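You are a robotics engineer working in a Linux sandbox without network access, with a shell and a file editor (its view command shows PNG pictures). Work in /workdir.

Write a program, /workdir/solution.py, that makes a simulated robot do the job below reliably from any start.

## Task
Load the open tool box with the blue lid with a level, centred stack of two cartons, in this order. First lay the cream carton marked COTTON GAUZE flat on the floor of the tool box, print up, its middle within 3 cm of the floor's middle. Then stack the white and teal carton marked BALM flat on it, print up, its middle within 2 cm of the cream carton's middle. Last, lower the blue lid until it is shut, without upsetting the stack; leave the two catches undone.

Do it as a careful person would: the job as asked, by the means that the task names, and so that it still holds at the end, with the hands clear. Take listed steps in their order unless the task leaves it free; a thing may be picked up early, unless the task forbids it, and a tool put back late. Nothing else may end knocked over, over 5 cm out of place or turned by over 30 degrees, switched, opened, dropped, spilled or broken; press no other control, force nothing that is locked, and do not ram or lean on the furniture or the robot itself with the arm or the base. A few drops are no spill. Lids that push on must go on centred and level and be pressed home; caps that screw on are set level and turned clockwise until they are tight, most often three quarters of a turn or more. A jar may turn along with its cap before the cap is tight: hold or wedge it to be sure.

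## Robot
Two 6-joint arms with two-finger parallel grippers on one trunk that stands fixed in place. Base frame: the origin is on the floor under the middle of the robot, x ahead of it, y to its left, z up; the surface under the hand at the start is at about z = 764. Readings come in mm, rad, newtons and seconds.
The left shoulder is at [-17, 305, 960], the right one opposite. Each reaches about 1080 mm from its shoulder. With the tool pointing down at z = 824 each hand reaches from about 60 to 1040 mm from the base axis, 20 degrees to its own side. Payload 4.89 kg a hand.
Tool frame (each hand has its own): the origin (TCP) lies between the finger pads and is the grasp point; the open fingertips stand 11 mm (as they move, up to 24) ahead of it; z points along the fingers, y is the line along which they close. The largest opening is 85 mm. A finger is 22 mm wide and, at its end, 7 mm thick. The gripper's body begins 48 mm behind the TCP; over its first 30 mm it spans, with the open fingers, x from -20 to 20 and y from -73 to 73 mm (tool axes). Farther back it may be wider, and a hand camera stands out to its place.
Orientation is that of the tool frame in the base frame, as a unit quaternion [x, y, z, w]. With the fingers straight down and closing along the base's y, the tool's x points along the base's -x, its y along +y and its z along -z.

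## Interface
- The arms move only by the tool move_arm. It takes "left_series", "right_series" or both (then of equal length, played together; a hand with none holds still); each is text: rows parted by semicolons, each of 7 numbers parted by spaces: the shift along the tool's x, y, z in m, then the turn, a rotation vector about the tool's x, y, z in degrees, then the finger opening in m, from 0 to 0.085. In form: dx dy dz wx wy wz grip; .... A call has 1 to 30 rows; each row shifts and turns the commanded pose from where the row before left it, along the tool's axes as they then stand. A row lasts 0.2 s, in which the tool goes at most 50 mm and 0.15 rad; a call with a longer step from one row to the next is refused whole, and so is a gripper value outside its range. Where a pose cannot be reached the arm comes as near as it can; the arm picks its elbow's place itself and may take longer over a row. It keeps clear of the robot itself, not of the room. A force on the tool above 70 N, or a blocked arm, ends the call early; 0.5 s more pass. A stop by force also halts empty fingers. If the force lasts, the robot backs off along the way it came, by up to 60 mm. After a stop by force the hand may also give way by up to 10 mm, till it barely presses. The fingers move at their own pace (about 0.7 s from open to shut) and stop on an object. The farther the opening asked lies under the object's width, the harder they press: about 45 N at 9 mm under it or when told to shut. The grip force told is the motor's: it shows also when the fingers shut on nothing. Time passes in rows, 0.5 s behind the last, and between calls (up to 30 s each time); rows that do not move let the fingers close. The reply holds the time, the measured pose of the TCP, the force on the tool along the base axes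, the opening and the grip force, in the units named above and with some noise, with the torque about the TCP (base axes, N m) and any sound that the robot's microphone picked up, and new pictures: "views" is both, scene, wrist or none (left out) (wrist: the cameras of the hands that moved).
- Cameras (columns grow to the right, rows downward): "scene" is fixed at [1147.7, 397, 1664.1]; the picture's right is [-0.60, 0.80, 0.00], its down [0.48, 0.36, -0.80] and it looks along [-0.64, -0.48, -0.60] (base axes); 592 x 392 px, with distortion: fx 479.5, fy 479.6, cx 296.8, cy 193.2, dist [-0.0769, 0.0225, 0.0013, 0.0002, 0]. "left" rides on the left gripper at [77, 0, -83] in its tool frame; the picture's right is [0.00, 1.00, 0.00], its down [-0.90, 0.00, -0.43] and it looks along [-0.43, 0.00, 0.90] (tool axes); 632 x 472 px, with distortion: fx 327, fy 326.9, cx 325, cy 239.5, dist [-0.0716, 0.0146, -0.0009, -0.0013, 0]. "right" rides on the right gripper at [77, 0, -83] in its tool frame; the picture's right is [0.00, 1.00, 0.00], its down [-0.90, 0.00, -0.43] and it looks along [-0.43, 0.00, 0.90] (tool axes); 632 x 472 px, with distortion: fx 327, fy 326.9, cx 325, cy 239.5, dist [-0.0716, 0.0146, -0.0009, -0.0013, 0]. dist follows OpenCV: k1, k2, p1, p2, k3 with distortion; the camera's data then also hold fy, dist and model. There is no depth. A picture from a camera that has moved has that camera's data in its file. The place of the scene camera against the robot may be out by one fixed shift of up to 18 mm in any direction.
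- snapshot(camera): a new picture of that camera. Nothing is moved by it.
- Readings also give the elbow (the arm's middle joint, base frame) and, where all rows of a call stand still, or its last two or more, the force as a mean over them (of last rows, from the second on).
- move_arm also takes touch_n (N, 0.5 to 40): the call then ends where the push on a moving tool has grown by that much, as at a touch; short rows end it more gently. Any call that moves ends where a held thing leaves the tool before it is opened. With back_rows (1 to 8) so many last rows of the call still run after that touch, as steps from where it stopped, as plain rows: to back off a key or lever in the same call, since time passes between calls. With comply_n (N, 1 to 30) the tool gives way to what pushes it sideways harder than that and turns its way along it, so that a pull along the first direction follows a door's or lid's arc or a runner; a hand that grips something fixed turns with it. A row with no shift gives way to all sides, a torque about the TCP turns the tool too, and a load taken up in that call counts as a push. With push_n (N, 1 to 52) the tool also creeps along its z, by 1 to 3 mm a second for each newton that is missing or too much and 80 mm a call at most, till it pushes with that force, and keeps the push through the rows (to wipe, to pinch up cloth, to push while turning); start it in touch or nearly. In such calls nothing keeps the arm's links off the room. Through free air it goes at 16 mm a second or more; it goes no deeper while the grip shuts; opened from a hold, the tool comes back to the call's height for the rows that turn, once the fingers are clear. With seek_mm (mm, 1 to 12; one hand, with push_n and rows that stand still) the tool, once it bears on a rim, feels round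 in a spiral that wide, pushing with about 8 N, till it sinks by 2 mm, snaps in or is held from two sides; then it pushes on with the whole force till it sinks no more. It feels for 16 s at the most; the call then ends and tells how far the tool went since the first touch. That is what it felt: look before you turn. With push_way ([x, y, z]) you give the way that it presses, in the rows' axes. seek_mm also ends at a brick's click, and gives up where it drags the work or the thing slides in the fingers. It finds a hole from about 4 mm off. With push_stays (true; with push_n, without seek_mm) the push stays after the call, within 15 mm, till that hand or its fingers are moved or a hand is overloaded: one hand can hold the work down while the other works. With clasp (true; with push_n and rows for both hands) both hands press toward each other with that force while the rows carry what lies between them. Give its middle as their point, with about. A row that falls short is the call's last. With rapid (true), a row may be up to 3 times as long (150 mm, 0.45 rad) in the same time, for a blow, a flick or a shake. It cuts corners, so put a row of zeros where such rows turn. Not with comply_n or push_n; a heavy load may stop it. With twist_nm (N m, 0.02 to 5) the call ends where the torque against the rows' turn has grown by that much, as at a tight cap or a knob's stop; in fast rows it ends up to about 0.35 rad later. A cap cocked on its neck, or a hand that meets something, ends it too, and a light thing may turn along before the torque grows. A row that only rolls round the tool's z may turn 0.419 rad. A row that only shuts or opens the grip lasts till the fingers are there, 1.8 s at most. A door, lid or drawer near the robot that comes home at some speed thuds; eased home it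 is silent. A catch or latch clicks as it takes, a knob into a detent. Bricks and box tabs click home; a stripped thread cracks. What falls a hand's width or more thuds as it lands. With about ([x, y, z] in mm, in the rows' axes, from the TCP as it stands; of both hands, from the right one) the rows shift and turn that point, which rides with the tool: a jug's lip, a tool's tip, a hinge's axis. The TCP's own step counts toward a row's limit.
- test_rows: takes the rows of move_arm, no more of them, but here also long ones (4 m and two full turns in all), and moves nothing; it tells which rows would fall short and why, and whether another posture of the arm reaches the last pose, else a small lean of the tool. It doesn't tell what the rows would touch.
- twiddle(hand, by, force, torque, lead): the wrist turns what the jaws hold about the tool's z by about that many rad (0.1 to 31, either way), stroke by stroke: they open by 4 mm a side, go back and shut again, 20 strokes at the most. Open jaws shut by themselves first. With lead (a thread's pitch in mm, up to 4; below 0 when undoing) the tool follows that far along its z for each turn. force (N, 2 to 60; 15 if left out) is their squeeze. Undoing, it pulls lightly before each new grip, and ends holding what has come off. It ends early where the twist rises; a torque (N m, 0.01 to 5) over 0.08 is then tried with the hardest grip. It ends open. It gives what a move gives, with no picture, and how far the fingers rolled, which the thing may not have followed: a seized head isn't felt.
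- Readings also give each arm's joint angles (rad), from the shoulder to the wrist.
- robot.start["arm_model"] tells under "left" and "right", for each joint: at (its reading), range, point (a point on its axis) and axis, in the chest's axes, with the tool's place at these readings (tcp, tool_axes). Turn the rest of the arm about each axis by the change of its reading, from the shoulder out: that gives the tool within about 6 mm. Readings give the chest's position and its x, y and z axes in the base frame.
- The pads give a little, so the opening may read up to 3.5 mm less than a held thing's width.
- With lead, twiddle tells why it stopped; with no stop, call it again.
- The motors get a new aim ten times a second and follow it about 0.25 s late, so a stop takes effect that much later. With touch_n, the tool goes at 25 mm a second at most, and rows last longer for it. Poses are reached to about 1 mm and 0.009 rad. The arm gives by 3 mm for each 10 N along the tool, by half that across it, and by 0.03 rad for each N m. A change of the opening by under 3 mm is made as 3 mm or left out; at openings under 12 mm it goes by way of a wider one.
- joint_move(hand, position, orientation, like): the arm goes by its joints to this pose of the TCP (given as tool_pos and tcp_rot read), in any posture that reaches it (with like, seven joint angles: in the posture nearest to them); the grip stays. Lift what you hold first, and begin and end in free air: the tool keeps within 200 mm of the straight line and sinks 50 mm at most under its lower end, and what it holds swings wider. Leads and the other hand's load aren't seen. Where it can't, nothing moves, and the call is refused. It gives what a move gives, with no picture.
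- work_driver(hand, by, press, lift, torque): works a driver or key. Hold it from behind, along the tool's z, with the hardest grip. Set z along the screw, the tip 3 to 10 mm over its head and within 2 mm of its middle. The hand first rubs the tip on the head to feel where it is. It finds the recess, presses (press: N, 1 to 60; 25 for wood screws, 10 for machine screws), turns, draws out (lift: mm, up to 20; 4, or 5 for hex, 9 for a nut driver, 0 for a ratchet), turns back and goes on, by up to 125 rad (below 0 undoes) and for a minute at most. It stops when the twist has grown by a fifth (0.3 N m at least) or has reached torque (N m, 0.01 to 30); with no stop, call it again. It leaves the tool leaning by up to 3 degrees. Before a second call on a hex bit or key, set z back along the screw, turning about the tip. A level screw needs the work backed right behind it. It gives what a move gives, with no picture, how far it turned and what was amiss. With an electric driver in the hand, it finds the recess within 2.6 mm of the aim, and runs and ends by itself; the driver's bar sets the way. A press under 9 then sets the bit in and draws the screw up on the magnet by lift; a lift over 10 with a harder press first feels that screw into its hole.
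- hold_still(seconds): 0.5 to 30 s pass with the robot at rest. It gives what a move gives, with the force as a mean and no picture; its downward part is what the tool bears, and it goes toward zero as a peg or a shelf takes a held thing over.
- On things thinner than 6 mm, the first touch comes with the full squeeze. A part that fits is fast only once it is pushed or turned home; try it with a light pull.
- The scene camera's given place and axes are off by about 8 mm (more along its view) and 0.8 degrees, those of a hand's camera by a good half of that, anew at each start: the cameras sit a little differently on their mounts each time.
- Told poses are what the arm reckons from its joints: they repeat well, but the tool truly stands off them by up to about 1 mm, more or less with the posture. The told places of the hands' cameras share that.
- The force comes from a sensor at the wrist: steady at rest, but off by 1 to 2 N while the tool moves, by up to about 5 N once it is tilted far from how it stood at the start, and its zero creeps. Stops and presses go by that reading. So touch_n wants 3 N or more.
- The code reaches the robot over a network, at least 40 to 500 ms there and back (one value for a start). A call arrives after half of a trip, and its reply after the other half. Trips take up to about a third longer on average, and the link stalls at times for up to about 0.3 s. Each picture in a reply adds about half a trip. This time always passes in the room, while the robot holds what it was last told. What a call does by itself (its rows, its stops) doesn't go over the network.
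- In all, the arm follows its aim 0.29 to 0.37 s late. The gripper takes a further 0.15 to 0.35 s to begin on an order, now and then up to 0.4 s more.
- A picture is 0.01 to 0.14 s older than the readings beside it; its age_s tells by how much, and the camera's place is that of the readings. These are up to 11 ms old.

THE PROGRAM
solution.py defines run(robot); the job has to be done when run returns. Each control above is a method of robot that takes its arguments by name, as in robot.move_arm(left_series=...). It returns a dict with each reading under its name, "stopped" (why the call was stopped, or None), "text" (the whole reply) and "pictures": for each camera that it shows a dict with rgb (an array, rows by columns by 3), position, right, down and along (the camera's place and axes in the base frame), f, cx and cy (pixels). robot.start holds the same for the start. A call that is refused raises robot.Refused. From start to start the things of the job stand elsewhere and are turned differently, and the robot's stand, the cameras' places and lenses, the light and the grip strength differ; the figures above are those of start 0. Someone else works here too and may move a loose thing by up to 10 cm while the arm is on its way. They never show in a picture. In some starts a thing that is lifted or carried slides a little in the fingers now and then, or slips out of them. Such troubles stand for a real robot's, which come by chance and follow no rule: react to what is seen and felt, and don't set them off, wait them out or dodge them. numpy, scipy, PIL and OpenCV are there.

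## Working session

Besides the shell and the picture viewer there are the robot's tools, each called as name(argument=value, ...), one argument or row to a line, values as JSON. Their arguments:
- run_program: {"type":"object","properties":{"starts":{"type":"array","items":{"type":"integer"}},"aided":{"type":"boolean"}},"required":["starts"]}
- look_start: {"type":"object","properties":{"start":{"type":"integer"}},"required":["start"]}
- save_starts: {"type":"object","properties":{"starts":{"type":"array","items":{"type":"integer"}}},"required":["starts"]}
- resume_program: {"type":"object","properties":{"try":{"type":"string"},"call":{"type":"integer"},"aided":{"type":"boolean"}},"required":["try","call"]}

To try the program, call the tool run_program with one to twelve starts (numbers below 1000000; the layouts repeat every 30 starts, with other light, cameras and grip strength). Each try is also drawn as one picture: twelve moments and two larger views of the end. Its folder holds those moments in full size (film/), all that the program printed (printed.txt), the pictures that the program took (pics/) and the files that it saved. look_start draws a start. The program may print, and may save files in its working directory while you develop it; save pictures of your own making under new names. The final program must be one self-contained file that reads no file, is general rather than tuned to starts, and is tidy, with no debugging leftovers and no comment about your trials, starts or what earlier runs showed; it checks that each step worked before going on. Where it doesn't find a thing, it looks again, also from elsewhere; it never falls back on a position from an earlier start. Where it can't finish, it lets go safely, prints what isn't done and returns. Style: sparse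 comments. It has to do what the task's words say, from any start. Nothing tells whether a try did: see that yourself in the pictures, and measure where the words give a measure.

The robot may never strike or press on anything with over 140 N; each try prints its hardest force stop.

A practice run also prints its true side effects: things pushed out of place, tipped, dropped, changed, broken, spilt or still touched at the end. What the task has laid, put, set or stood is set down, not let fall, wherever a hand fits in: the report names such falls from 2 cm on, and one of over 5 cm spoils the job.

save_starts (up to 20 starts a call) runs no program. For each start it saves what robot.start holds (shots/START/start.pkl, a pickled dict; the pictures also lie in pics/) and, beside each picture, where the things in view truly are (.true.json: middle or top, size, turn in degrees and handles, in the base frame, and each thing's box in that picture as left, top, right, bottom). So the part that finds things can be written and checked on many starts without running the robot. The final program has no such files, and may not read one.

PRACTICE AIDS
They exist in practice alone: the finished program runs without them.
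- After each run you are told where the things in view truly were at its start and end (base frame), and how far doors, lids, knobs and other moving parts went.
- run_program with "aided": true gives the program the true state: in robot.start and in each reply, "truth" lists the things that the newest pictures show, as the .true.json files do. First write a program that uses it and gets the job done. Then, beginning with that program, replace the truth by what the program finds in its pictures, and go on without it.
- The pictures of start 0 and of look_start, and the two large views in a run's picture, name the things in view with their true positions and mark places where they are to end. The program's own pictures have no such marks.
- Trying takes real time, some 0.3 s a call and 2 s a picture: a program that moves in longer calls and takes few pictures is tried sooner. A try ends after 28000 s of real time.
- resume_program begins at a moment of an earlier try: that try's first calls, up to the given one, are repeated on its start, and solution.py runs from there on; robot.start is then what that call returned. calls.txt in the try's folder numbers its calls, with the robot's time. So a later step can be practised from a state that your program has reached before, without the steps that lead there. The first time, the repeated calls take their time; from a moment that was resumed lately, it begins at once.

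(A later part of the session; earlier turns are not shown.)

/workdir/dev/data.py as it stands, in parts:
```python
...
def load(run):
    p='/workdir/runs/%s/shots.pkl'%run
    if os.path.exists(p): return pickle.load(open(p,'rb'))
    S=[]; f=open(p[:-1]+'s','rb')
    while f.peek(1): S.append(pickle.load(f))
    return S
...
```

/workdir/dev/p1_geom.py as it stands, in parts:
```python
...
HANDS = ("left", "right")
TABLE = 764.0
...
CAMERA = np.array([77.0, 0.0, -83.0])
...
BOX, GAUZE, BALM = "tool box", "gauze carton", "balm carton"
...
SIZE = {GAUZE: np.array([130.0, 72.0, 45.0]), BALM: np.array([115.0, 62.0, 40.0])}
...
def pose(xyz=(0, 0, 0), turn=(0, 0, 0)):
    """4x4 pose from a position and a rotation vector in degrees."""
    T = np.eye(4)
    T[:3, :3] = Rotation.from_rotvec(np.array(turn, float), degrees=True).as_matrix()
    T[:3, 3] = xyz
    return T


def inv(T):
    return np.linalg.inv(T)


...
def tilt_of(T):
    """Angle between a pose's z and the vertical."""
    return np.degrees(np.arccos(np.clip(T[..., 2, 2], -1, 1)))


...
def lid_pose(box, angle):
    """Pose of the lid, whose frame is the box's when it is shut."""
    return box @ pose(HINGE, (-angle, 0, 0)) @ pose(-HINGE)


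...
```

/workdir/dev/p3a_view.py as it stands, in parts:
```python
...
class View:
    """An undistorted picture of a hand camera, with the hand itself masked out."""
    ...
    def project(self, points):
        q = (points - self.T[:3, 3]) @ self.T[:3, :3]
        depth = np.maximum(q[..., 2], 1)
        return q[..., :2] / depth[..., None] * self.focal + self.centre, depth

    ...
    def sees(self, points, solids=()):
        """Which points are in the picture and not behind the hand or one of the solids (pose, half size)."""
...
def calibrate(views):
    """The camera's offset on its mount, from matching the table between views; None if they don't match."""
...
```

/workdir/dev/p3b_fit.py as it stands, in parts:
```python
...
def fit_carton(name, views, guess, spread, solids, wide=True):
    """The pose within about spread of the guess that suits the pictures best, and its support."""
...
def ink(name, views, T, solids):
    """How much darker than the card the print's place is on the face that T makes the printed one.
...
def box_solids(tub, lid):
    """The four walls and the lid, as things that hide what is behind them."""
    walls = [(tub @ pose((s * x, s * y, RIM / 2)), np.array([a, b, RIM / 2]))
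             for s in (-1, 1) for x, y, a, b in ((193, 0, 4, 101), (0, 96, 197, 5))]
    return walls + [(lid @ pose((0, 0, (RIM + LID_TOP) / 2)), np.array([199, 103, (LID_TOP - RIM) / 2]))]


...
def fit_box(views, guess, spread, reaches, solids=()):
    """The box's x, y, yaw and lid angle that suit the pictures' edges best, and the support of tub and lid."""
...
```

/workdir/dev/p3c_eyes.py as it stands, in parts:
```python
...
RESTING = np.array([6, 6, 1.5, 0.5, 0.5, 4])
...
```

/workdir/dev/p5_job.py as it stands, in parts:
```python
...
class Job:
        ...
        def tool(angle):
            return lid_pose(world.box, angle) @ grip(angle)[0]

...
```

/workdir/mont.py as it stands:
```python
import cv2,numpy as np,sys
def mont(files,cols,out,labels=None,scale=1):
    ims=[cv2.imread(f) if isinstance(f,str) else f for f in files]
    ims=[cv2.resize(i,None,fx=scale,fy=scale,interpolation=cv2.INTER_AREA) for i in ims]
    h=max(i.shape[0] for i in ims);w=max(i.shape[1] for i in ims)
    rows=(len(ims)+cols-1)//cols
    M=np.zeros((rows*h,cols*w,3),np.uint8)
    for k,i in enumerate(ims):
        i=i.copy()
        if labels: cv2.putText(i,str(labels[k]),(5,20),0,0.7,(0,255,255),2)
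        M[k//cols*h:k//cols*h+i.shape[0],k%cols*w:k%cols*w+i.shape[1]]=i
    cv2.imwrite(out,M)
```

```bash
cd /workdir; cat > dev/check.py <<'E'
# usage: check.py RUN start:x:y:yaw ...   (true floor middle from the run's report)
import sys,json; sys.path.insert(0,'/workdir/dev')
from data import *
def pic(f):
    d=json.load(open(f[:-3]+'json')); d['rgb']=cv2.cvtColor(cv2.imread(f),cv2.COLOR_BGR2RGB); return d
def tool_of(d):
    C=pose(d['position']); C[:3,:3]=Rotation.from_matrix(np.column_stack([d['right'],d['down'],d['along']])).as_matrix()
    M=pose(CAMERA); M[:3,:3]=Rotation.from_matrix(np.column_stack([(0,1,0),(-.9,0,-.43),(-.43,0,.9)])).as_matrix()
    return C@inv(M)
ims=[];labs=[]
for a in sys.argv[2:]:
    s,x,y,yaw=a.split(':'); x,y,yaw=float(x),float(y),float(yaw)
    D='/workdir/runs/%s_start%s/pics/'%(sys.argv[1],s)
    F=[f for f in sorted(glob.glob(D+'*.png')) if 'scene' not in f and not f.split('/')[-1].startswith('000')]
    M={}
    for h in HANDS:
        P=[pic(f) for f in F if h in f][:4]; M[h]=calibrate([View(p,tool_of(p),85,None) for p in P])
    V=[]
    for f in F[-10:]:
        p=pic(f); h='left' if 'left' in f else 'right'; V.append(View(p,tool_of(p),85,M[h]))
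    best=None
    for byaw in (yaw,yaw+180):
        B=pose((x,y,TABLE),(0,0,byaw)); sol=box_solids(B,lid_pose(B,105))
        sup=[np.concatenate(fit_box([v],np.array([x,y,byaw,105]),np.array([1,1,.2,1]),(3,2))[1]) for v in V]
        ok=[k for k,u in enumerate(sup) if len(u)>30 and u.mean()>.45]
        if best is None or len(ok)>len(best[0]): best=(ok,B,sol)
    ok,B,sol=best
    ok=[k for k in ok if V[k].sees(np.array([[x,y,853.]]),sol)[0] and V[k].tool[2,3]>1020][-3:]
    W=[V[k] for k in ok]
    r=[]
    for n,z in((BALM,833),(GAUZE,790.5)):
        extra=[(r[0][0],SIZE[BALM]/2)] if r else []
        r.append(max((fit_carton(n,W,pose((x,y,z),(0,0,yaw+t)),np.array([6,6,1.5,.5,.5,4]),sol+extra) for t in (0,90)),key=lambda i:i[1]))
    (Tb,sb),(Tg,sg)=r
    print(s,'views',len(W),'gauze off %.1f z %.0f tilt %.1f (fit %.2f) | balm off gauze %.1f z %.0f tilt %.1f (fit %.2f) ink %.2f'%(np.hypot(Tg[0,3]-x,Tg[1,3]-y),Tg[2,3],tilt_of(Tg),sg,np.hypot(*(Tb-Tg)[:2,3]),Tb[2,3],tilt_of(Tb),sb,ink(BALM,W,Tb,sol) or -1))
    v=min(W,key=lambda v:np.hypot(v.T[0,3]-x,v.T[1,3]-y)); im=cv2.cvtColor(v.rgb,cv2.COLOR_RGB2BGR)
    c=v.project(np.array([[x,y,835.]]))[0][0]
    A=np.array([[2,0,150-2*c[0]],[0,2,130-2*c[1]]]); im=cv2.warpAffine(im,A,(300,260),flags=cv2.INTER_CUBIC)
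    t=np.linspace(0,6.283,40); q=v.project(np.column_stack([x+20*np.cos(t),y+20*np.sin(t),853+0*t]))[0]@A[:,:2].T+A[:,2]
    cv2.polylines(im,[q.round().astype(np.int32)],True,(0,0,255),1,cv2.LINE_AA)
    ims.append(im);labs.append(s)
mont(ims,5,'/workdir/m.png',labs)
E
python3 dev/check.py 026 210:684:-231:169 211:757:-94:178 212:750:-90:180 213:654:9:172 214:580:-11:180 215:662:-45:86 216:686:4:174 217:751:-74:176 218:750:-40:180 219:713:-253:165
```

```text
210 views 3 gauze off 2.1 z 791 tilt 0.4 (fit 0.76) | balm off gauze 2.5 z 834 tilt 0.5 (fit 0.82) ink 0.88
211 views 3 gauze off 1.2 z 791 tilt 0.3 (fit 0.80) | balm off gauze 0.8 z 834 tilt 0.1 (fit 0.90) ink 0.83
212 views 3 gauze off 2.5 z 790 tilt 0.2 (fit 0.74) | balm off gauze 2.2 z 833 tilt 0.4 (fit 0.80) ink 0.90
213 views 3 gauze off 1.2 z 791 tilt 0.5 (fit 0.77) | balm off gauze 1.5 z 834 tilt 0.7 (fit 0.71) ink 0.81
214 views 3 gauze off 3.6 z 790 tilt 0.4 (fit 0.84) | balm off gauze 1.8 z 834 tilt 0.4 (fit 0.74) ink 0.82
215 views 3 gauze off 2.6 z 790 tilt 0.7 (fit 0.91) | balm off gauze 1.7 z 834 tilt 0.4 (fit 0.84) ink 0.84
216 views 3 gauze off 2.5 z 791 tilt 0.3 (fit 0.81) | balm off gauze 1.3 z 835 tilt 0.4 (fit 0.70) ink 0.91
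217 views 3 gauze off 2.1 z 791 tilt 0.7 (fit 0.82) | balm off gauze 1.8 z 833 tilt 0.3 (fit 0.84) ink 0.98
218 views 3 gauze off 4.9 z 790 tilt 0.3 (fit 0.88) | balm off gauze 0.9 z 834 tilt 0.3 (fit 0.84) ink 0.82
219 views 3 gauze off 2.1 z 791 tilt 0.5 (fit 0.76) | balm off gauze 0.7 z 834 tilt 0.3 (fit 0.84) ink 0.82
```

View /workdir/m.png

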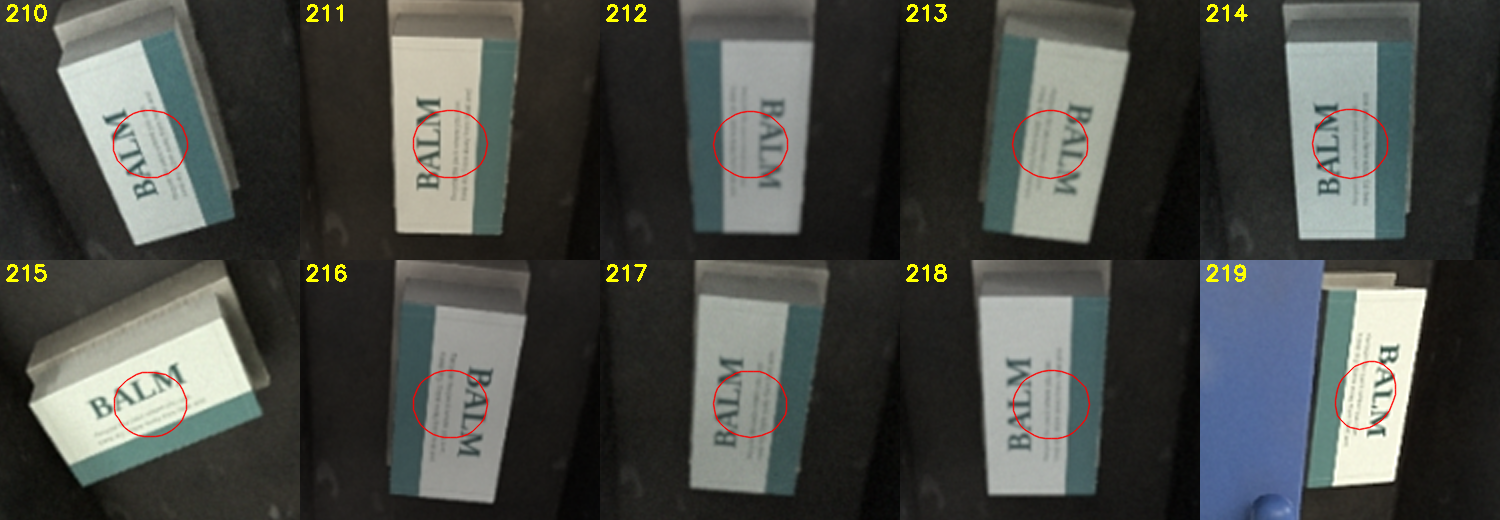

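```bash
cd /workdir; ls runs/026_start219/pics | grep png | tr '\n' ' '; python3 - <<'E'
import sys; sys.path.insert(0,'/workdir')
from mont import mont
a='runs/026_start212/pics/'; b='runs/026_start219/pics/'
import glob
A=[a+n+'_left.png' for n in('046','049','058','061','066','069','078','081')]
B=[f for f in sorted(glob.glob(b+'*.png'))][11:19]
mont(A+B,4,'m.png',[f.split('start')[1].replace('/pics','') for f in A+B],0.62)
E
```

```text
000_left.png 000_right.png 000_scene.png 001_left.png 002_right.png 006_right.png 009_right.png 011_right.png 015_left.png 018_left.png 020_left.png 023_left.png 032_left.png 035_left.png 038_left.png 041_left.png 045_left.png 049_left.png 059_left.png 061_left.png 064_left.png 067_left.png 070_left.png 077_left.png 086_left.png 088_left.png 091_left.png 096_right.png 107_right.png 109_right.png 
```

View /workdir/m.png

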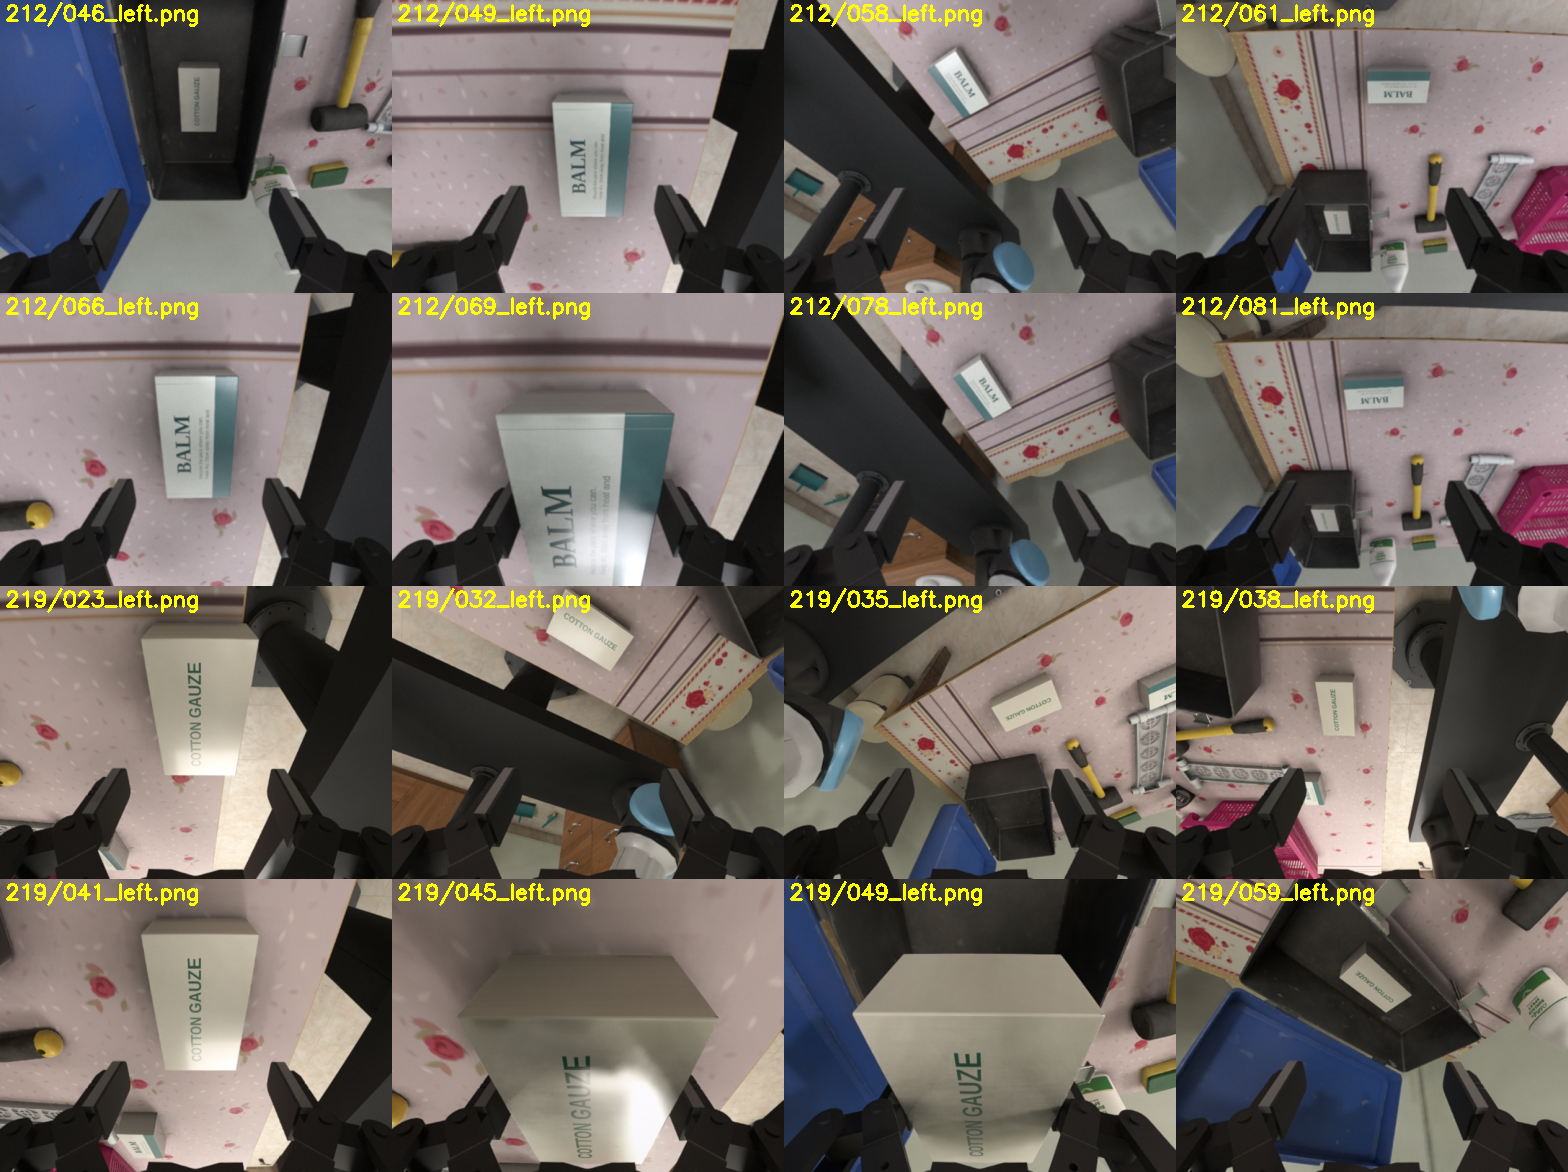

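run_program(
  starts=[220,221,222,223,224,225,226,227,228,229],
  aided=false,
)

```text
start 220: the program ran to its end; ended at 239 s after 73 calls; force stops 0; side effects: none; picture: runs/027_start220/film.png
truly, at the start (base frame, mm): gauze box middle [369.0, 71.0, 786.0], turned -90.0 degrees; tool box top [696.0, -51.0, 768.0], turned -23.0 degrees; balm box middle [328.0, 240.0, 784.0], turned -90.0 degrees; tool box lid middle [765.0, 109.0, 983.0], turned to 105.0 degrees (shut 0.0, open 105.0)
truly, at the end (base frame, mm): gauze box middle [696.0, -50.0, 790.0], turned 157.0 degrees; tool box top [696.0, -51.0, 768.0], turned -23.0 degrees; balm box middle [697.0, -49.0, 833.0], turned -23.0 degrees; tool box lid middle [695.0, -54.0, 930.0], turned to -0.0 degrees (shut 0.0, open 105.0)
truly, parts that move: tool box lid turns from 0 (shut) to 105 (open) degrees: 105 at the start, -0 to 105 on the way, -0 at the end; left tool box catch turns from 0 (shut) to 100 (open) degrees: 100 at the start, 100 to 100 on the way, 100 at the end; right tool box catch turns from 0 (shut) to 100 (open) degrees: 100 at the start, 100 to 100 on the way, 100 at the end; spray bottle trigger turns from 0 (shut) to 20 (open) degrees: -0 at the start, -0 to -0 on the way, -0 at the end
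Done.

start 221: the program ran to its end; ended at 222 s after 69 calls; force stops 0; side effects: none; picture: runs/027_start221/film.png
truly, at the start (base frame, mm): gauze box middle [428.0, 61.0, 786.0], turned -90.0 degrees; tool box top [750.0, -40.0, 768.0], turned 180.0 degrees; balm box middle [394.0, 474.0, 784.0], turned -90.0 degrees; tool box lid middle [750.0, -215.0, 983.0], turned to 105.0 degrees (shut 0.0, open 105.0)
truly, at the end (base frame, mm): tool box lid middle [750.0, -37.0, 930.0], turned to -0.0 degrees (shut 0.0, open 105.0)
truly, parts that move: tool box lid turns from 0 (shut) to 105 (open) degrees: 105 at the start, -0 to 105 on the way, -0 at the end; right tool box catch turns from 0 (shut) to 100 (open) degrees: 100 at the start, 100 to 100 on the way, 100 at the end; left tool box catch turns from 0 (shut) to 100 (open) degrees: 100 at the start, 100 to 100 on the way, 100 at the end; spray bottle trigger turns from 0 (shut) to 20 (open) degrees: -0 at the start, -0 to -0 on the way, -0 at the end
Done.

start 222: the program ran to its end; ended at 224 s after 70 calls; force stops 0; side effects: none; picture: runs/027_start222/film.png
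truly, at the start (base frame, mm): gauze box middle [283.0, -55.0, 786.0], turned -90.0 degrees; tool box top [614.0, -35.0, 768.0], turned -169.0 degrees; balm box middle [352.0, 380.0, 784.0], turned -90.0 degrees; tool box lid middle [649.0, -206.0, 983.0], turned to 105.0 degrees (shut 0.0, open 105.0)
truly, at the end (base frame, mm): gauze box middle [616.0, -34.0, 790.0], turned 11.0 degrees; balm box middle [616.0, -36.0, 833.0], turned -169.0 degrees; tool box lid middle [613.0, -32.0, 930.0], turned to -0.0 degrees (shut 0.0, open 105.0)
truly, parts that move: tool box lid turns from 0 (shut) to 105 (open) degrees: 105 at the start, -0 to 105 on the way, -0 at the end; right tool box catch turns from 0 (shut) to 100 (open) degrees: 100 at the start, 100 to 100 on the way, 100 at the end; left tool box catch turns from 0 (shut) to 100 (open) degrees: 100 at the start, 100 to 100 on the way, 100 at the end; spray bottle trigger turns from 0 (shut) to 20 (open) degrees: -0 at the start, -0 to -0 on the way, -0 at the end
Done.

start 223: the program ran to its end; ended at 241 s after 80 calls; force stops 0; side effects: none; picture: runs/027_start223/film.png
truly, at the start (base frame, mm): gauze box middle [380.0, -136.0, 786.0], turned -90.0 degrees; tool box top [770.0, -77.0, 768.0], turned -177.0 degrees; balm box middle [271.0, 143.0, 784.0], turned -90.0 degrees; tool box lid middle [780.0, -251.0, 983.0], turned to 105.0 degrees (shut 0.0, open 105.0)
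truly, at the end (base frame, mm): gauze box middle [771.0, -77.0, 790.0], turned 3.0 degrees; balm box middle [770.0, -78.0, 833.0], turned -177.0 degrees; tool box lid middle [770.0, -74.0, 930.0], turned to -0.0 degrees (shut 0.0, open 105.0)
truly, parts that move: tool box lid turns from 0 (shut) to 105 (open) degrees: 105 at the start, -0 to 105 on the way, -0 at the end; right tool box catch turns from 0 (shut) to 100 (open) degrees: 100 at the start, 100 to 100 on the way, 100 at the end; left tool box catch turns from 0 (shut) to 100 (open) degrees: 100 at the start, 100 to 100 on the way, 100 at the end; spray bottle trigger turns from 0 (shut) to 20 (open) degrees: -0 at the start, -0 to -0 on the way, -0 at the end
Looking again: the gauze carton isn't where it was
Done.

start 224: the program ran to its end; ended at 261 s after 79 calls; force stops 0; side effects: none; picture: runs/027_start224/film.png
truly, at the start (base frame, mm): gauze box middle [292.0, -109.0, 786.0], turned -90.0 degrees; tool box top [664.0, -67.0, 768.0], turned -161.0 degrees; balm box middle [339.0, 216.0, 784.0], turned -90.0 degrees; tool box lid middle [722.0, -232.0, 983.0], turned to 105.0 degrees (shut 0.0, open 105.0)
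truly, at the end (base frame, mm): gauze box middle [664.0, -67.0, 790.0], turned 19.0 degrees; balm box middle [663.0, -67.0, 833.0], turned -161.0 degrees; tool box lid middle [663.0, -64.0, 930.0], turned to -0.0 degrees (shut 0.0, open 105.0)
truly, parts that move: tool box lid turns from 0 (shut) to 105 (open) degrees: 105 at the start, -0 to 105 on the way, -0 at the end; right tool box catch turns from 0 (shut) to 100 (open) degrees: 100 at the start, 100 to 100 on the way, 100 at the end; left tool box catch turns from 0 (shut) to 100 (open) degrees: 100 at the start, 100 to 100 on the way, 100 at the end; spray bottle trigger turns from 0 (shut) to 20 (open) degrees: -0 at the start, -0 to -0 on the way, -0 at the end
Looking again: the gauze carton isn't where it was
Done.

start 225: the program ran to its end; ended at 207 s after 69 calls; force stops 0; side effects: none; picture: runs/027_start225/film.png
truly, at the start (base frame, mm): gauze box middle [269.0, -67.0, 786.0], turned -90.0 degrees; tool box top [646.0, 8.0, 768.0], turned -170.0 degrees; balm box middle [276.0, 147.0, 784.0], turned -90.0 degrees; tool box lid middle [676.0, -164.0, 983.0], turned to 105.0 degrees (shut 0.0, open 105.0); right tool box catch middle [513.0, 121.0, 855.0], turned to 100.0 degrees (shut 0.0, open 100.0)
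truly, at the end (base frame, mm): tool box lid middle [646.0, 11.0, 930.0], turned to -0.0 degrees (shut 0.0, open 105.0)
truly, parts that move: tool box lid turns from 0 (shut) to 105 (open) degrees: 105 at the start, -0 to 105 on the way, -0 at the end; right tool box catch turns from 0 (shut) to 100 (open) degrees: 100 at the start, 100 to 100 on the way, 100 at the end; left tool box catch turns from 0 (shut) to 100 (open) degrees: 100 at the start, 100 to 100 on the way, 100 at the end; spray bottle trigger turns from 0 (shut) to 20 (open) degrees: -0 at the start, -0 to -0 on the way, -0 at the end
Done.

start 226: the program ran to its end; ended at 301 s after 112 calls; force stops 0; side effects: none; picture: runs/027_start226/film.png
truly, at the start (base frame, mm): gauze box middle [327.0, -151.0, 786.0], turned -90.0 degrees; tool box top [750.0, -140.0, 768.0], turned 180.0 degrees; balm box middle [283.0, 236.0, 784.0], turned -90.0 degrees; tool box lid middle [750.0, -315.0, 983.0], turned to 105.0 degrees (shut 0.0, open 105.0)
truly, at the end (base frame, mm): gauze box middle [748.0, -140.0, 790.0], turned -180.0 degrees; balm box middle [746.0, -141.0, 833.0], turned -180.0 degrees; tool box lid middle [750.0, -137.0, 930.0], turned to -0.0 degrees (shut 0.0, open 105.0)
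truly, parts that move: tool box lid turns from 0 (shut) to 105 (open) degrees: 105 at the start, -0 to 105 on the way, -0 at the end; right tool box catch turns from 0 (shut) to 100 (open) degrees: 100 at the start, 100 to 100 on the way, 100 at the end; left tool box catch turns from 0 (shut) to 100 (open) degrees: 100 at the start, 100 to 100 on the way, 100 at the end; spray bottle trigger turns from 0 (shut) to 20 (open) degrees: -0 at the start, -0 to -0 on the way, -0 at the end
Looking again: the gauze carton slipped out of the fingers
Looking again: the gauze carton slipped out of the fingers
Looking again: the hand met something on its way to the gauze carton
Done.

start 227: the program ran to its end; ended at 232 s after 69 calls; force stops 0; side effects: none; picture: runs/027_start227/film.png
truly, at the start (base frame, mm): gauze box middle [322.0, 76.0, 786.0], turned -90.0 degrees; tool box top [666.0, -65.0, 768.0], turned 173.0 degrees; balm box middle [254.0, 294.0, 784.0], turned -90.0 degrees; tool box lid middle [645.0, -238.0, 983.0], turned to 105.0 degrees (shut 0.0, open 105.0); right tool box catch middle [571.0, 82.0, 855.0], turned to 100.0 degrees (shut 0.0, open 100.0)
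truly, at the end (base frame, mm): tool box lid middle [666.0, -62.0, 930.0], turned to -0.0 degrees (shut 0.0, open 105.0)
truly, parts that move: tool box lid turns from 0 (shut) to 105 (open) degrees: 105 at the start, -0 to 105 on the way, -0 at the end; right tool box catch turns from 0 (shut) to 100 (open) degrees: 100 at the start, 100 to 100 on the way, 100 at the end; left tool box catch turns from 0 (shut) to 100 (open) degrees: 100 at the start, 100 to 100 on the way, 100 at the end; spray bottle trigger turns from 0 (shut) to 20 (open) degrees: -0 at the start, -0 to -0 on the way, -0 at the end
Done.

start 228: the program ran to its end; ended at 237 s after 79 calls; force stops 0; side effects: none; picture: runs/027_start228/film.png
truly, at the start (base frame, mm): gauze box middle [444.0, -26.0, 786.0], turned -90.0 degrees; tool box top [836.0, -108.0, 768.0], turned 172.0 degrees; balm box middle [342.0, 250.0, 784.0], turned -90.0 degrees; tool box lid middle [810.0, -281.0, 983.0], turned to 105.0 degrees (shut 0.0, open 105.0)
truly, at the end (base frame, mm): tool box lid middle [837.0, -106.0, 930.0], turned to -0.0 degrees (shut 0.0, open 105.0)
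truly, parts that move: tool box lid turns from 0 (shut) to 105 (open) degrees: 105 at the start, -0 to 105 on the way, -0 at the end; right tool box catch turns from 0 (shut) to 100 (open) degrees: 100 at the start, 100 to 100 on the way, 100 at the end; left tool box catch turns from 0 (shut) to 100 (open) degrees: 100 at the start, 100 to 100 on the way, 100 at the end; spray bottle trigger turns from 0 (shut) to 20 (open) degrees: -0 at the start, -0 to -0 on the way, -0 at the end
Looking again: the gauze carton isn't where it was
Done.

start 229: the program ran to its end; ended at 208 s after 68 calls; force stops 0; side effects: none; picture: runs/027_start229/film.png
truly, at the start (base frame, mm): gauze box middle [336.0, 18.0, 786.0], turned -90.0 degrees; tool box top [661.0, -46.0, 768.0], turned 154.0 degrees; balm box middle [353.0, 470.0, 784.0], turned -90.0 degrees; tool box lid middle [584.0, -203.0, 983.0], turned to 105.0 degrees (shut 0.0, open 105.0)
truly, at the end (base frame, mm): tool box lid middle [662.0, -44.0, 930.0], turned to -0.0 degrees (shut 0.0, open 105.0)
truly, parts that move: tool box lid turns from 0 (shut) to 105 (open) degrees: 105 at the start, -0 to 105 on the way, -0 at the end; right tool box catch turns from 0 (shut) to 100 (open) degrees: 100 at the start, 100 to 100 on the way, 100 at the end; left tool box catch turns from 0 (shut) to 100 (open) degrees: 100 at the start, 100 to 100 on the way, 100 at the end; spray bottle trigger turns from 0 (shut) to 20 (open) degrees: -0 at the start, -0 to -0 on the way, -0 at the end
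Done.
```

run_program(
  starts=[230,231,232,233,234,235,236,237,238,239],
  aided=false,
)

```text
start 230: the program ran to its end; ended at 291 s after 95 calls; force stops 0; side effects: none; picture: runs/028_start230/film.png
truly, at the start (base frame, mm): gauze box middle [355.0, -168.0, 786.0], turned -90.0 degrees; tool box top [625.0, -74.0, 768.0], turned -175.0 degrees; balm box middle [357.0, 375.0, 784.0], turned -90.0 degrees; tool box lid middle [640.0, -248.0, 983.0], turned to 105.0 degrees (shut 0.0, open 105.0)
truly, at the end (base frame, mm): gauze box middle [623.0, -74.0, 790.0], turned 5.0 degrees; balm box middle [621.0, -74.0, 833.0], turned -176.0 degrees; tool box lid middle [625.0, -71.0, 930.0], turned to -0.0 degrees (shut 0.0, open 105.0)
truly, parts that move: tool box lid turns from 0 (shut) to 105 (open) degrees: 105 at the start, -0 to 105 on the way, -0 at the end; right tool box catch turns from 0 (shut) to 100 (open) degrees: 100 at the start, 100 to 100 on the way, 100 at the end; left tool box catch turns from 0 (shut) to 100 (open) degrees: 100 at the start, 100 to 100 on the way, 100 at the end; spray bottle trigger turns from 0 (shut) to 20 (open) degrees: -0 at the start, -0 to -0 on the way, -0 at the end
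Looking again: the hand met something on its way to the balm carton
Done.

start 231: the program ran to its end; ended at 236 s after 73 calls; force stops 0; side effects: none; picture: runs/028_start231/film.png
truly, at the start (base frame, mm): gauze box middle [279.0, 22.0, 786.0], turned -90.0 degrees; tool box top [660.0, -153.0, 768.0], turned -30.0 degrees; balm box middle [341.0, 202.0, 784.0], turned -90.0 degrees; tool box lid middle [747.0, -2.0, 983.0], turned to 105.0 degrees (shut 0.0, open 105.0)
truly, at the end (base frame, mm): gauze box middle [659.0, -153.0, 790.0], turned 150.0 degrees; tool box top [660.0, -153.0, 768.0], turned -30.0 degrees; balm box middle [659.0, -154.0, 833.0], turned 150.0 degrees; tool box lid middle [659.0, -155.0, 930.0], turned to -0.0 degrees (shut 0.0, open 105.0)
truly, parts that move: tool box lid turns from 0 (shut) to 105 (open) degrees: 105 at the start, -0 to 105 on the way, -0 at the end; left tool box catch turns from 0 (shut) to 100 (open) degrees: 100 at the start, 100 to 100 on the way, 100 at the end; right tool box catch turns from 0 (shut) to 100 (open) degrees: 100 at the start, 100 to 100 on the way, 100 at the end; spray bottle trigger turns from 0 (shut) to 20 (open) degrees: -0 at the start, -0 to -0 on the way, -0 at the end
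Done.

start 232: the program ran to its end; ended at 284 s after 85 calls; force stops 0; side effects: none; picture: runs/028_start232/film.png
truly, at the start (base frame, mm): gauze box middle [361.0, -214.0, 786.0], turned -90.0 degrees; tool box top [700.0, -200.0, 768.0], turned 175.0 degrees; balm box middle [325.0, 253.0, 784.0], turned -90.0 degrees; tool box lid middle [684.0, -374.0, 983.0], turned to 105.0 degrees (shut 0.0, open 105.0)
truly, at the end (base frame, mm): gauze box middle [697.0, -198.0, 790.0], turned 175.0 degrees; balm box middle [696.0, -198.0, 833.0], turned -5.0 degrees; tool box lid middle [700.0, -197.0, 930.0], turned to -0.0 degrees (shut 0.0, open 105.0)
truly, parts that move: tool box lid turns from 0 (shut) to 105 (open) degrees: 105 at the start, -0 to 105 on the way, -0 at the end; right tool box catch turns from 0 (shut) to 100 (open) degrees: 100 at the start, 100 to 100 on the way, 100 at the end; left tool box catch turns from 0 (shut) to 100 (open) degrees: 100 at the start, 100 to 100 on the way, 100 at the end; spray bottle trigger turns from 0 (shut) to 20 (open) degrees: -0 at the start, -0 to -0 on the way, -0 at the end
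Looking again: the balm carton isn't where it was
Done.

start 233: the program ran to its end; ended at 212 s after 70 calls; force stops 0; side effects: none; picture: runs/028_start233/film.png
truly, at the start (base frame, mm): gauze box middle [293.0, -35.0, 786.0], turned -90.0 degrees; tool box top [689.0, -15.0, 768.0], turned 177.0 degrees; balm box middle [430.0, 475.0, 784.0], turned -90.0 degrees; tool box lid middle [680.0, -190.0, 983.0], turned to 105.0 degrees (shut 0.0, open 105.0)
truly, at the end (base frame, mm): tool box lid middle [689.0, -12.0, 930.0], turned to -0.0 degrees (shut 0.0, open 105.0)
truly, parts that move: tool box lid turns from 0 (shut) to 105 (open) degrees: 105 at the start, -0 to 105 on the way, -0 at the end; right tool box catch turns from 0 (shut) to 100 (open) degrees: 100 at the start, 100 to 100 on the way, 100 at the end; left tool box catch turns from 0 (shut) to 100 (open) degrees: 100 at the start, 100 to 100 on the way, 100 at the end; spray bottle trigger turns from 0 (shut) to 20 (open) degrees: -0 at the start, -0 to -0 on the way, -0 at the end
Done.

start 234: the program ran to its end; ended at 261 s after 83 calls; force stops 0; side effects: none; picture: runs/028_start234/film.png
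truly, at the start (base frame, mm): gauze box middle [423.0, -120.0, 786.0], turned -90.0 degrees; tool box top [750.0, -90.0, 768.0], turned 180.0 degrees; balm box middle [314.0, 202.0, 784.0], turned -90.0 degrees; tool box lid middle [750.0, -265.0, 983.0], turned to 105.0 degrees (shut 0.0, open 105.0)
truly, at the end (base frame, mm): tool box lid middle [750.0, -87.0, 930.0], turned to -0.0 degrees (shut 0.0, open 105.0)
truly, parts that move: tool box lid turns from 0 (shut) to 105 (open) degrees: 105 at the start, -0 to 105 on the way, -0 at the end; right tool box catch turns from 0 (shut) to 100 (open) degrees: 100 at the start, 100 to 100 on the way, 100 at the end; left tool box catch turns from 0 (shut) to 100 (open) degrees: 100 at the start, 100 to 100 on the way, 100 at the end; spray bottle trigger turns from 0 (shut) to 20 (open) degrees: -0 at the start, -0 to -0 on the way, -0 at the end
Looking again: the hand met something on its way to the gauze carton
Done.

start 235: the program ran to its end; ended at 199 s after 68 calls; force stops 0; side effects: none; picture: runs/028_start235/film.png
truly, at the start (base frame, mm): gauze box middle [286.0, 101.0, 786.0], turned -90.0 degrees; tool box top [750.0, -40.0, 768.0], turned 180.0 degrees; balm box middle [432.0, 160.0, 784.0], turned -90.0 degrees; tool box lid middle [750.0, -215.0, 983.0], turned to 105.0 degrees (shut 0.0, open 105.0)
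truly, at the end (base frame, mm): tool box lid middle [750.0, -37.0, 930.0], turned to -0.0 degrees (shut 0.0, open 105.0)
truly, parts that move: tool box lid turns from 0 (shut) to 105 (open) degrees: 105 at the start, -0 to 105 on the way, -0 at the end; right tool box catch turns from 0 (shut) to 100 (open) degrees: 100 at the start, 100 to 100 on the way, 100 at the end; left tool box catch turns from 0 (shut) to 100 (open) degrees: 100 at the start, 100 to 100 on the way, 100 at the end; spray bottle trigger turns from 0 (shut) to 20 (open) degrees: -0 at the start, -0 to -0 on the way, -0 at the end
Done.

start 236: the program ran to its end; ended at 284 s after 97 calls; force stops 0; side effects: none; picture: runs/028_start236/film.png
truly, at the start (base frame, mm): gauze box middle [470.0, 60.0, 786.0], turned -90.0 degrees; tool box top [705.0, -49.0, 768.0], turned -90.0 degrees; balm box middle [329.0, 376.0, 784.0], turned -90.0 degrees; tool box lid middle [880.0, -49.0, 983.0], turned to 105.0 degrees (shut 0.0, open 105.0); right tool box catch middle [570.0, -161.0, 855.0], turned to 100.0 degrees (shut 0.0, open 100.0); left tool box catch middle [571.0, 63.0, 855.0], turned to 100.0 degrees (shut 0.0, open 100.0)
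truly, at the end (base frame, mm): gauze box middle [703.0, -50.0, 790.0], turned 91.0 degrees; balm box middle [704.0, -48.0, 833.0], turned 89.0 degrees; tool box lid middle [702.0, -49.0, 930.0], turned to -0.0 degrees (shut 0.0, open 105.0)
truly, parts that move: tool box lid turns from 0 (shut) to 105 (open) degrees: 105 at the start, -0 to 105 on the way, -0 at the end; right tool box catch turns from 0 (shut) to 100 (open) degrees: 100 at the start, 100 to 100 on the way, 100 at the end; left tool box catch turns from 0 (shut) to 100 (open) degrees: 100 at the start, 100 to 100 on the way, 100 at the end; spray bottle trigger turns from 0 (shut) to 20 (open) degrees: -0 at the start, -0 to -0 on the way, -0 at the end
Looking again: the balm carton slipped out of the fingers
Looking again: the balm carton isn't where it was
Done.

start 237: the program ran to its end; ended at 215 s after 74 calls; force stops 0; side effects: none; picture: runs/028_start237/film.png
truly, at the start (base frame, mm): gauze box middle [393.0, 3.0, 786.0], turned -90.0 degrees; tool box top [882.0, -178.0, 768.0], turned 169.0 degrees; balm box middle [271.0, 257.0, 784.0], turned -90.0 degrees; tool box lid middle [849.0, -350.0, 983.0], turned to 105.0 degrees (shut 0.0, open 105.0)
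truly, at the end (base frame, mm): gauze box middle [881.0, -182.0, 790.0], turned 170.0 degrees; balm box middle [878.0, -183.0, 833.0], turned 169.0 degrees; tool box lid middle [883.0, -178.0, 930.0], turned to -0.0 degrees (shut 0.0, open 105.0)
truly, parts that move: tool box lid turns from 0 (shut) to 105 (open) degrees: 105 at the start, -0 to 105 on the way, -0 at the end; right tool box catch turns from 0 (shut) to 100 (open) degrees: 100 at the start, 100 to 100 on the way, 100 at the end; spray bottle trigger turns from 0 (shut) to 20 (open) degrees: -0 at the start, -0 to -0 on the way, -0 at the end; left tool box catch turns from 0 (shut) to 100 (open) degrees: 100 at the start, 100 to 100 on the way, 100 at the end
Done.

start 238: the program ran to its end; ended at 263 s after 80 calls; force stops 0; side effects: none; picture: runs/028_start238/film.png
truly, at the start (base frame, mm): gauze box middle [329.0, -55.0, 786.0], turned -90.0 degrees; tool box top [670.0, -153.0, 768.0], turned -179.0 degrees; balm box middle [440.0, 298.0, 784.0], turned -90.0 degrees; tool box lid middle [672.0, -328.0, 983.0], turned to 105.0 degrees (shut 0.0, open 105.0)
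truly, at the end (base frame, mm): gauze box middle [670.0, -151.0, 790.0], turned 0.0 degrees; balm box middle [670.0, -152.0, 833.0], turned 180.0 degrees; tool box lid middle [670.0, -150.0, 930.0], turned to -0.0 degrees (shut 0.0, open 105.0)
truly, parts that move: tool box lid turns from 0 (shut) to 105 (open) degrees: 105 at the start, -0 to 105 on the way, -0 at the end; right tool box catch turns from 0 (shut) to 100 (open) degrees: 100 at the start, 100 to 100 on the way, 100 at the end; left tool box catch turns from 0 (shut) to 100 (open) degrees: 100 at the start, 100 to 100 on the way, 100 at the end; spray bottle trigger turns from 0 (shut) to 20 (open) degrees: -0 at the start, -0 to -0 on the way, -0 at the end
Looking again: the gauze carton isn't where it was
Done.

start 239: the program ran to its end; ended at 211 s after 70 calls; force stops 0; side effects: none; picture: runs/028_start239/film.png
truly, at the start (base frame, mm): gauze box middle [370.0, -85.0, 786.0], turned -90.0 degrees; tool box top [662.0, -83.0, 768.0], turned 162.0 degrees; balm box middle [343.0, 56.0, 784.0], turned -90.0 degrees; tool box lid middle [609.0, -249.0, 983.0], turned to 105.0 degrees (shut 0.0, open 105.0)
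truly, at the end (base frame, mm): gauze box middle [661.0, -84.0, 790.0], turned -18.0 degrees; balm box middle [660.0, -85.0, 833.0], turned -18.0 degrees; tool box lid middle [663.0, -80.0, 930.0], turned to -0.0 degrees (shut 0.0, open 105.0)
truly, parts that move: tool box lid turns from 0 (shut) to 105 (open) degrees: 105 at the start, -0 to 105 on the way, -0 at the end; right tool box catch turns from 0 (shut) to 100 (open) degrees: 100 at the start, 100 to 100 on the way, 100 at the end; left tool box catch turns from 0 (shut) to 100 (open) degrees: 100 at the start, 100 to 100 on the way, 100 at the end; spray bottle trigger turns from 0 (shut) to 20 (open) degrees: -0 at the start, -0 to -0 on the way, -0 at the end
Done.
```

```bash
cd /workdir; python3 - <<'E'
s=open('dev/check.py').read()
s=s.replace("""    ims.append(im);labs.append(s)
""","""    ims.append(im);labs.append(s)
    G=[]
    for f in F[9:-4]:
        p=pic(f); h='left' if 'left' in f else 'right'; v=View(p,tool_of(p),85,M[h])
        if v.tool[2,3]>1020 and np.hypot(v.T[0,3]-x,v.T[1,3]-y)<330 and v.sees(np.array([[x,y,813.]]),sol)[0]:
            T,u=fit_carton(GAUZE,[v],Tg,RESTING,sol,wide=False); G.append((u-np.hypot(v.T[0,3]-x,v.T[1,3]-y)/3000,f,v))
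    u,f,v=max(G,key=lambda g:g[0]); im=cv2.cvtColor(v.rgb,cv2.COLOR_RGB2BGR)
    c=v.project(np.array([[x,y,800.]]))[0][0]
    A=np.array([[2,0,150-2*c[0]],[0,2,130-2*c[1]]]); im=cv2.warpAffine(im,A,(300,260),flags=cv2.INTER_CUBIC)
    q=v.project(np.column_stack([x+30*np.cos(t),y+30*np.sin(t),813+0*t]))[0]@A[:,:2].T+A[:,2]
    im=np.uint8(255*(im/255.)**0.7); cv2.polylines(im,[q.round().astype(np.int32)],True,(0,0,255),1,cv2.LINE_AA)
    gs.append(im)
""").replace("ims=[];labs=[]","ims=[];labs=[];gs=[]").replace("mont(ims,5,'/workdir/m.png',labs)","mont(gs+ims,5,'/workdir/m%s.png'%sys.argv[1],labs*2)")
open('dev/check.py','w').write(s)
E
(python3 dev/check.py 027 220:696:-51:-23 221:750:-40:180 222:614:-35:-169 223:770:-77:-177 224:664:-67:-161 225:646:8:-170 226:750:-140:180 227:666:-65:173 228:836:-108:172 229:661:-46:154 > /tmp/c27.txt 2>&1 &
python3 dev/check.py 028 230:625:-74:-175 231:660:-153:-30 232:700:-200:175 233:689:-15:177 234:750:-90:180 235:750:-40:180 236:705:-49:-90 237:882:-178:169 238:670:-153:-179 239:662:-83:162 > /tmp/c28.txt 2>&1; wait); cat /tmp/c27.txt /tmp/c28.txt;  python3 dev/check.py 026 210:684:-231:169 211:757:-94:178 212:750:-90:180 213:654:9:172 214:580:-11:180 215:662:-45:86 216:686:4:174 217:751:-74:176 218:750:-40:180 219:713:-253:165 >/dev/null
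```

```text
220 views 3 gauze off 2.3 z 790 tilt 0.4 (fit 0.75) | balm off gauze 1.3 z 833 tilt 0.7 (fit 0.86) ink 0.79
221 views 3 gauze off 1.9 z 789 tilt 0.4 (fit 0.85) | balm off gauze 1.0 z 833 tilt 0.2 (fit 0.88) ink 0.83
222 views 3 gauze off 2.9 z 791 tilt 0.6 (fit 0.75) | balm off gauze 2.6 z 834 tilt 0.8 (fit 0.88) ink 0.84
223 views 3 gauze off 2.0 z 791 tilt 0.5 (fit 0.81) | balm off gauze 1.8 z 834 tilt 0.3 (fit 0.81) ink 0.82
224 views 3 gauze off 0.0 z 791 tilt 0.4 (fit 0.88) | balm off gauze 0.9 z 834 tilt 0.5 (fit 0.90) ink 0.85
225 views 3 gauze off 1.0 z 790 tilt 0.3 (fit 0.59) | balm off gauze 2.0 z 834 tilt 0.2 (fit 0.78) ink 0.85
226 views 3 gauze off 1.8 z 791 tilt 0.6 (fit 0.82) | balm off gauze 2.0 z 833 tilt 0.3 (fit 0.88) ink 0.82
227 views 3 gauze off 0.9 z 791 tilt 0.6 (fit 0.73) | balm off gauze 2.1 z 834 tilt 0.2 (fit 0.79) ink 0.82
228 views 3 gauze off 1.2 z 790 tilt 0.3 (fit 0.80) | balm off gauze 1.5 z 834 tilt 0.4 (fit 0.83) ink 0.83
229 views 3 gauze off 2.6 z 792 tilt 1.0 (fit 0.68) | balm off gauze 3.9 z 835 tilt 0.1 (fit 0.69) ink 0.82
230 views 3 gauze off 3.1 z 790 tilt 0.4 (fit 0.91) | balm off gauze 1.7 z 833 tilt 0.2 (fit 0.90) ink 0.84
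231 views 3 gauze off 1.3 z 790 tilt 0.3 (fit 0.86) | balm off gauze 0.9 z 833 tilt 0.4 (fit 0.83) ink 0.79
232 views 3 gauze off 4.0 z 790 tilt 0.7 (fit 0.88) | balm off gauze 1.2 z 833 tilt 0.2 (fit 0.75) ink 0.91
233 views 3 gauze off 2.5 z 790 tilt 0.3 (fit 0.63) | balm off gauze 0.9 z 834 tilt 0.8 (fit 0.80) ink 0.90
234 views 3 gauze off 0.7 z 790 tilt 0.2 (fit 0.80) | balm off gauze 1.7 z 833 tilt 0.2 (fit 0.84) ink 0.83
235 views 3 gauze off 3.0 z 791 tilt 0.4 (fit 0.83) | balm off gauze 0.9 z 834 tilt 0.2 (fit 0.85) ink 0.84
236 views 3 gauze off 2.5 z 791 tilt 0.7 (fit 0.79) | balm off gauze 2.8 z 834 tilt 0.1 (fit 0.79) ink 0.85
237 views 3 gauze off 3.8 z 790 tilt 0.5 (fit 0.76) | balm off gauze 3.0 z 835 tilt 0.5 (fit 0.85) ink 0.82
238 views 3 gauze off 2.1 z 791 tilt 0.6 (fit 0.90) | balm off gauze 1.5 z 834 tilt 0.1 (fit 0.90) ink 0.83
239 views 3 gauze off 2.0 z 789 tilt 0.3 (fit 0.78) | balm off gauze 1.2 z 833 tilt 0.1 (fit 0.87) ink 0.88
```

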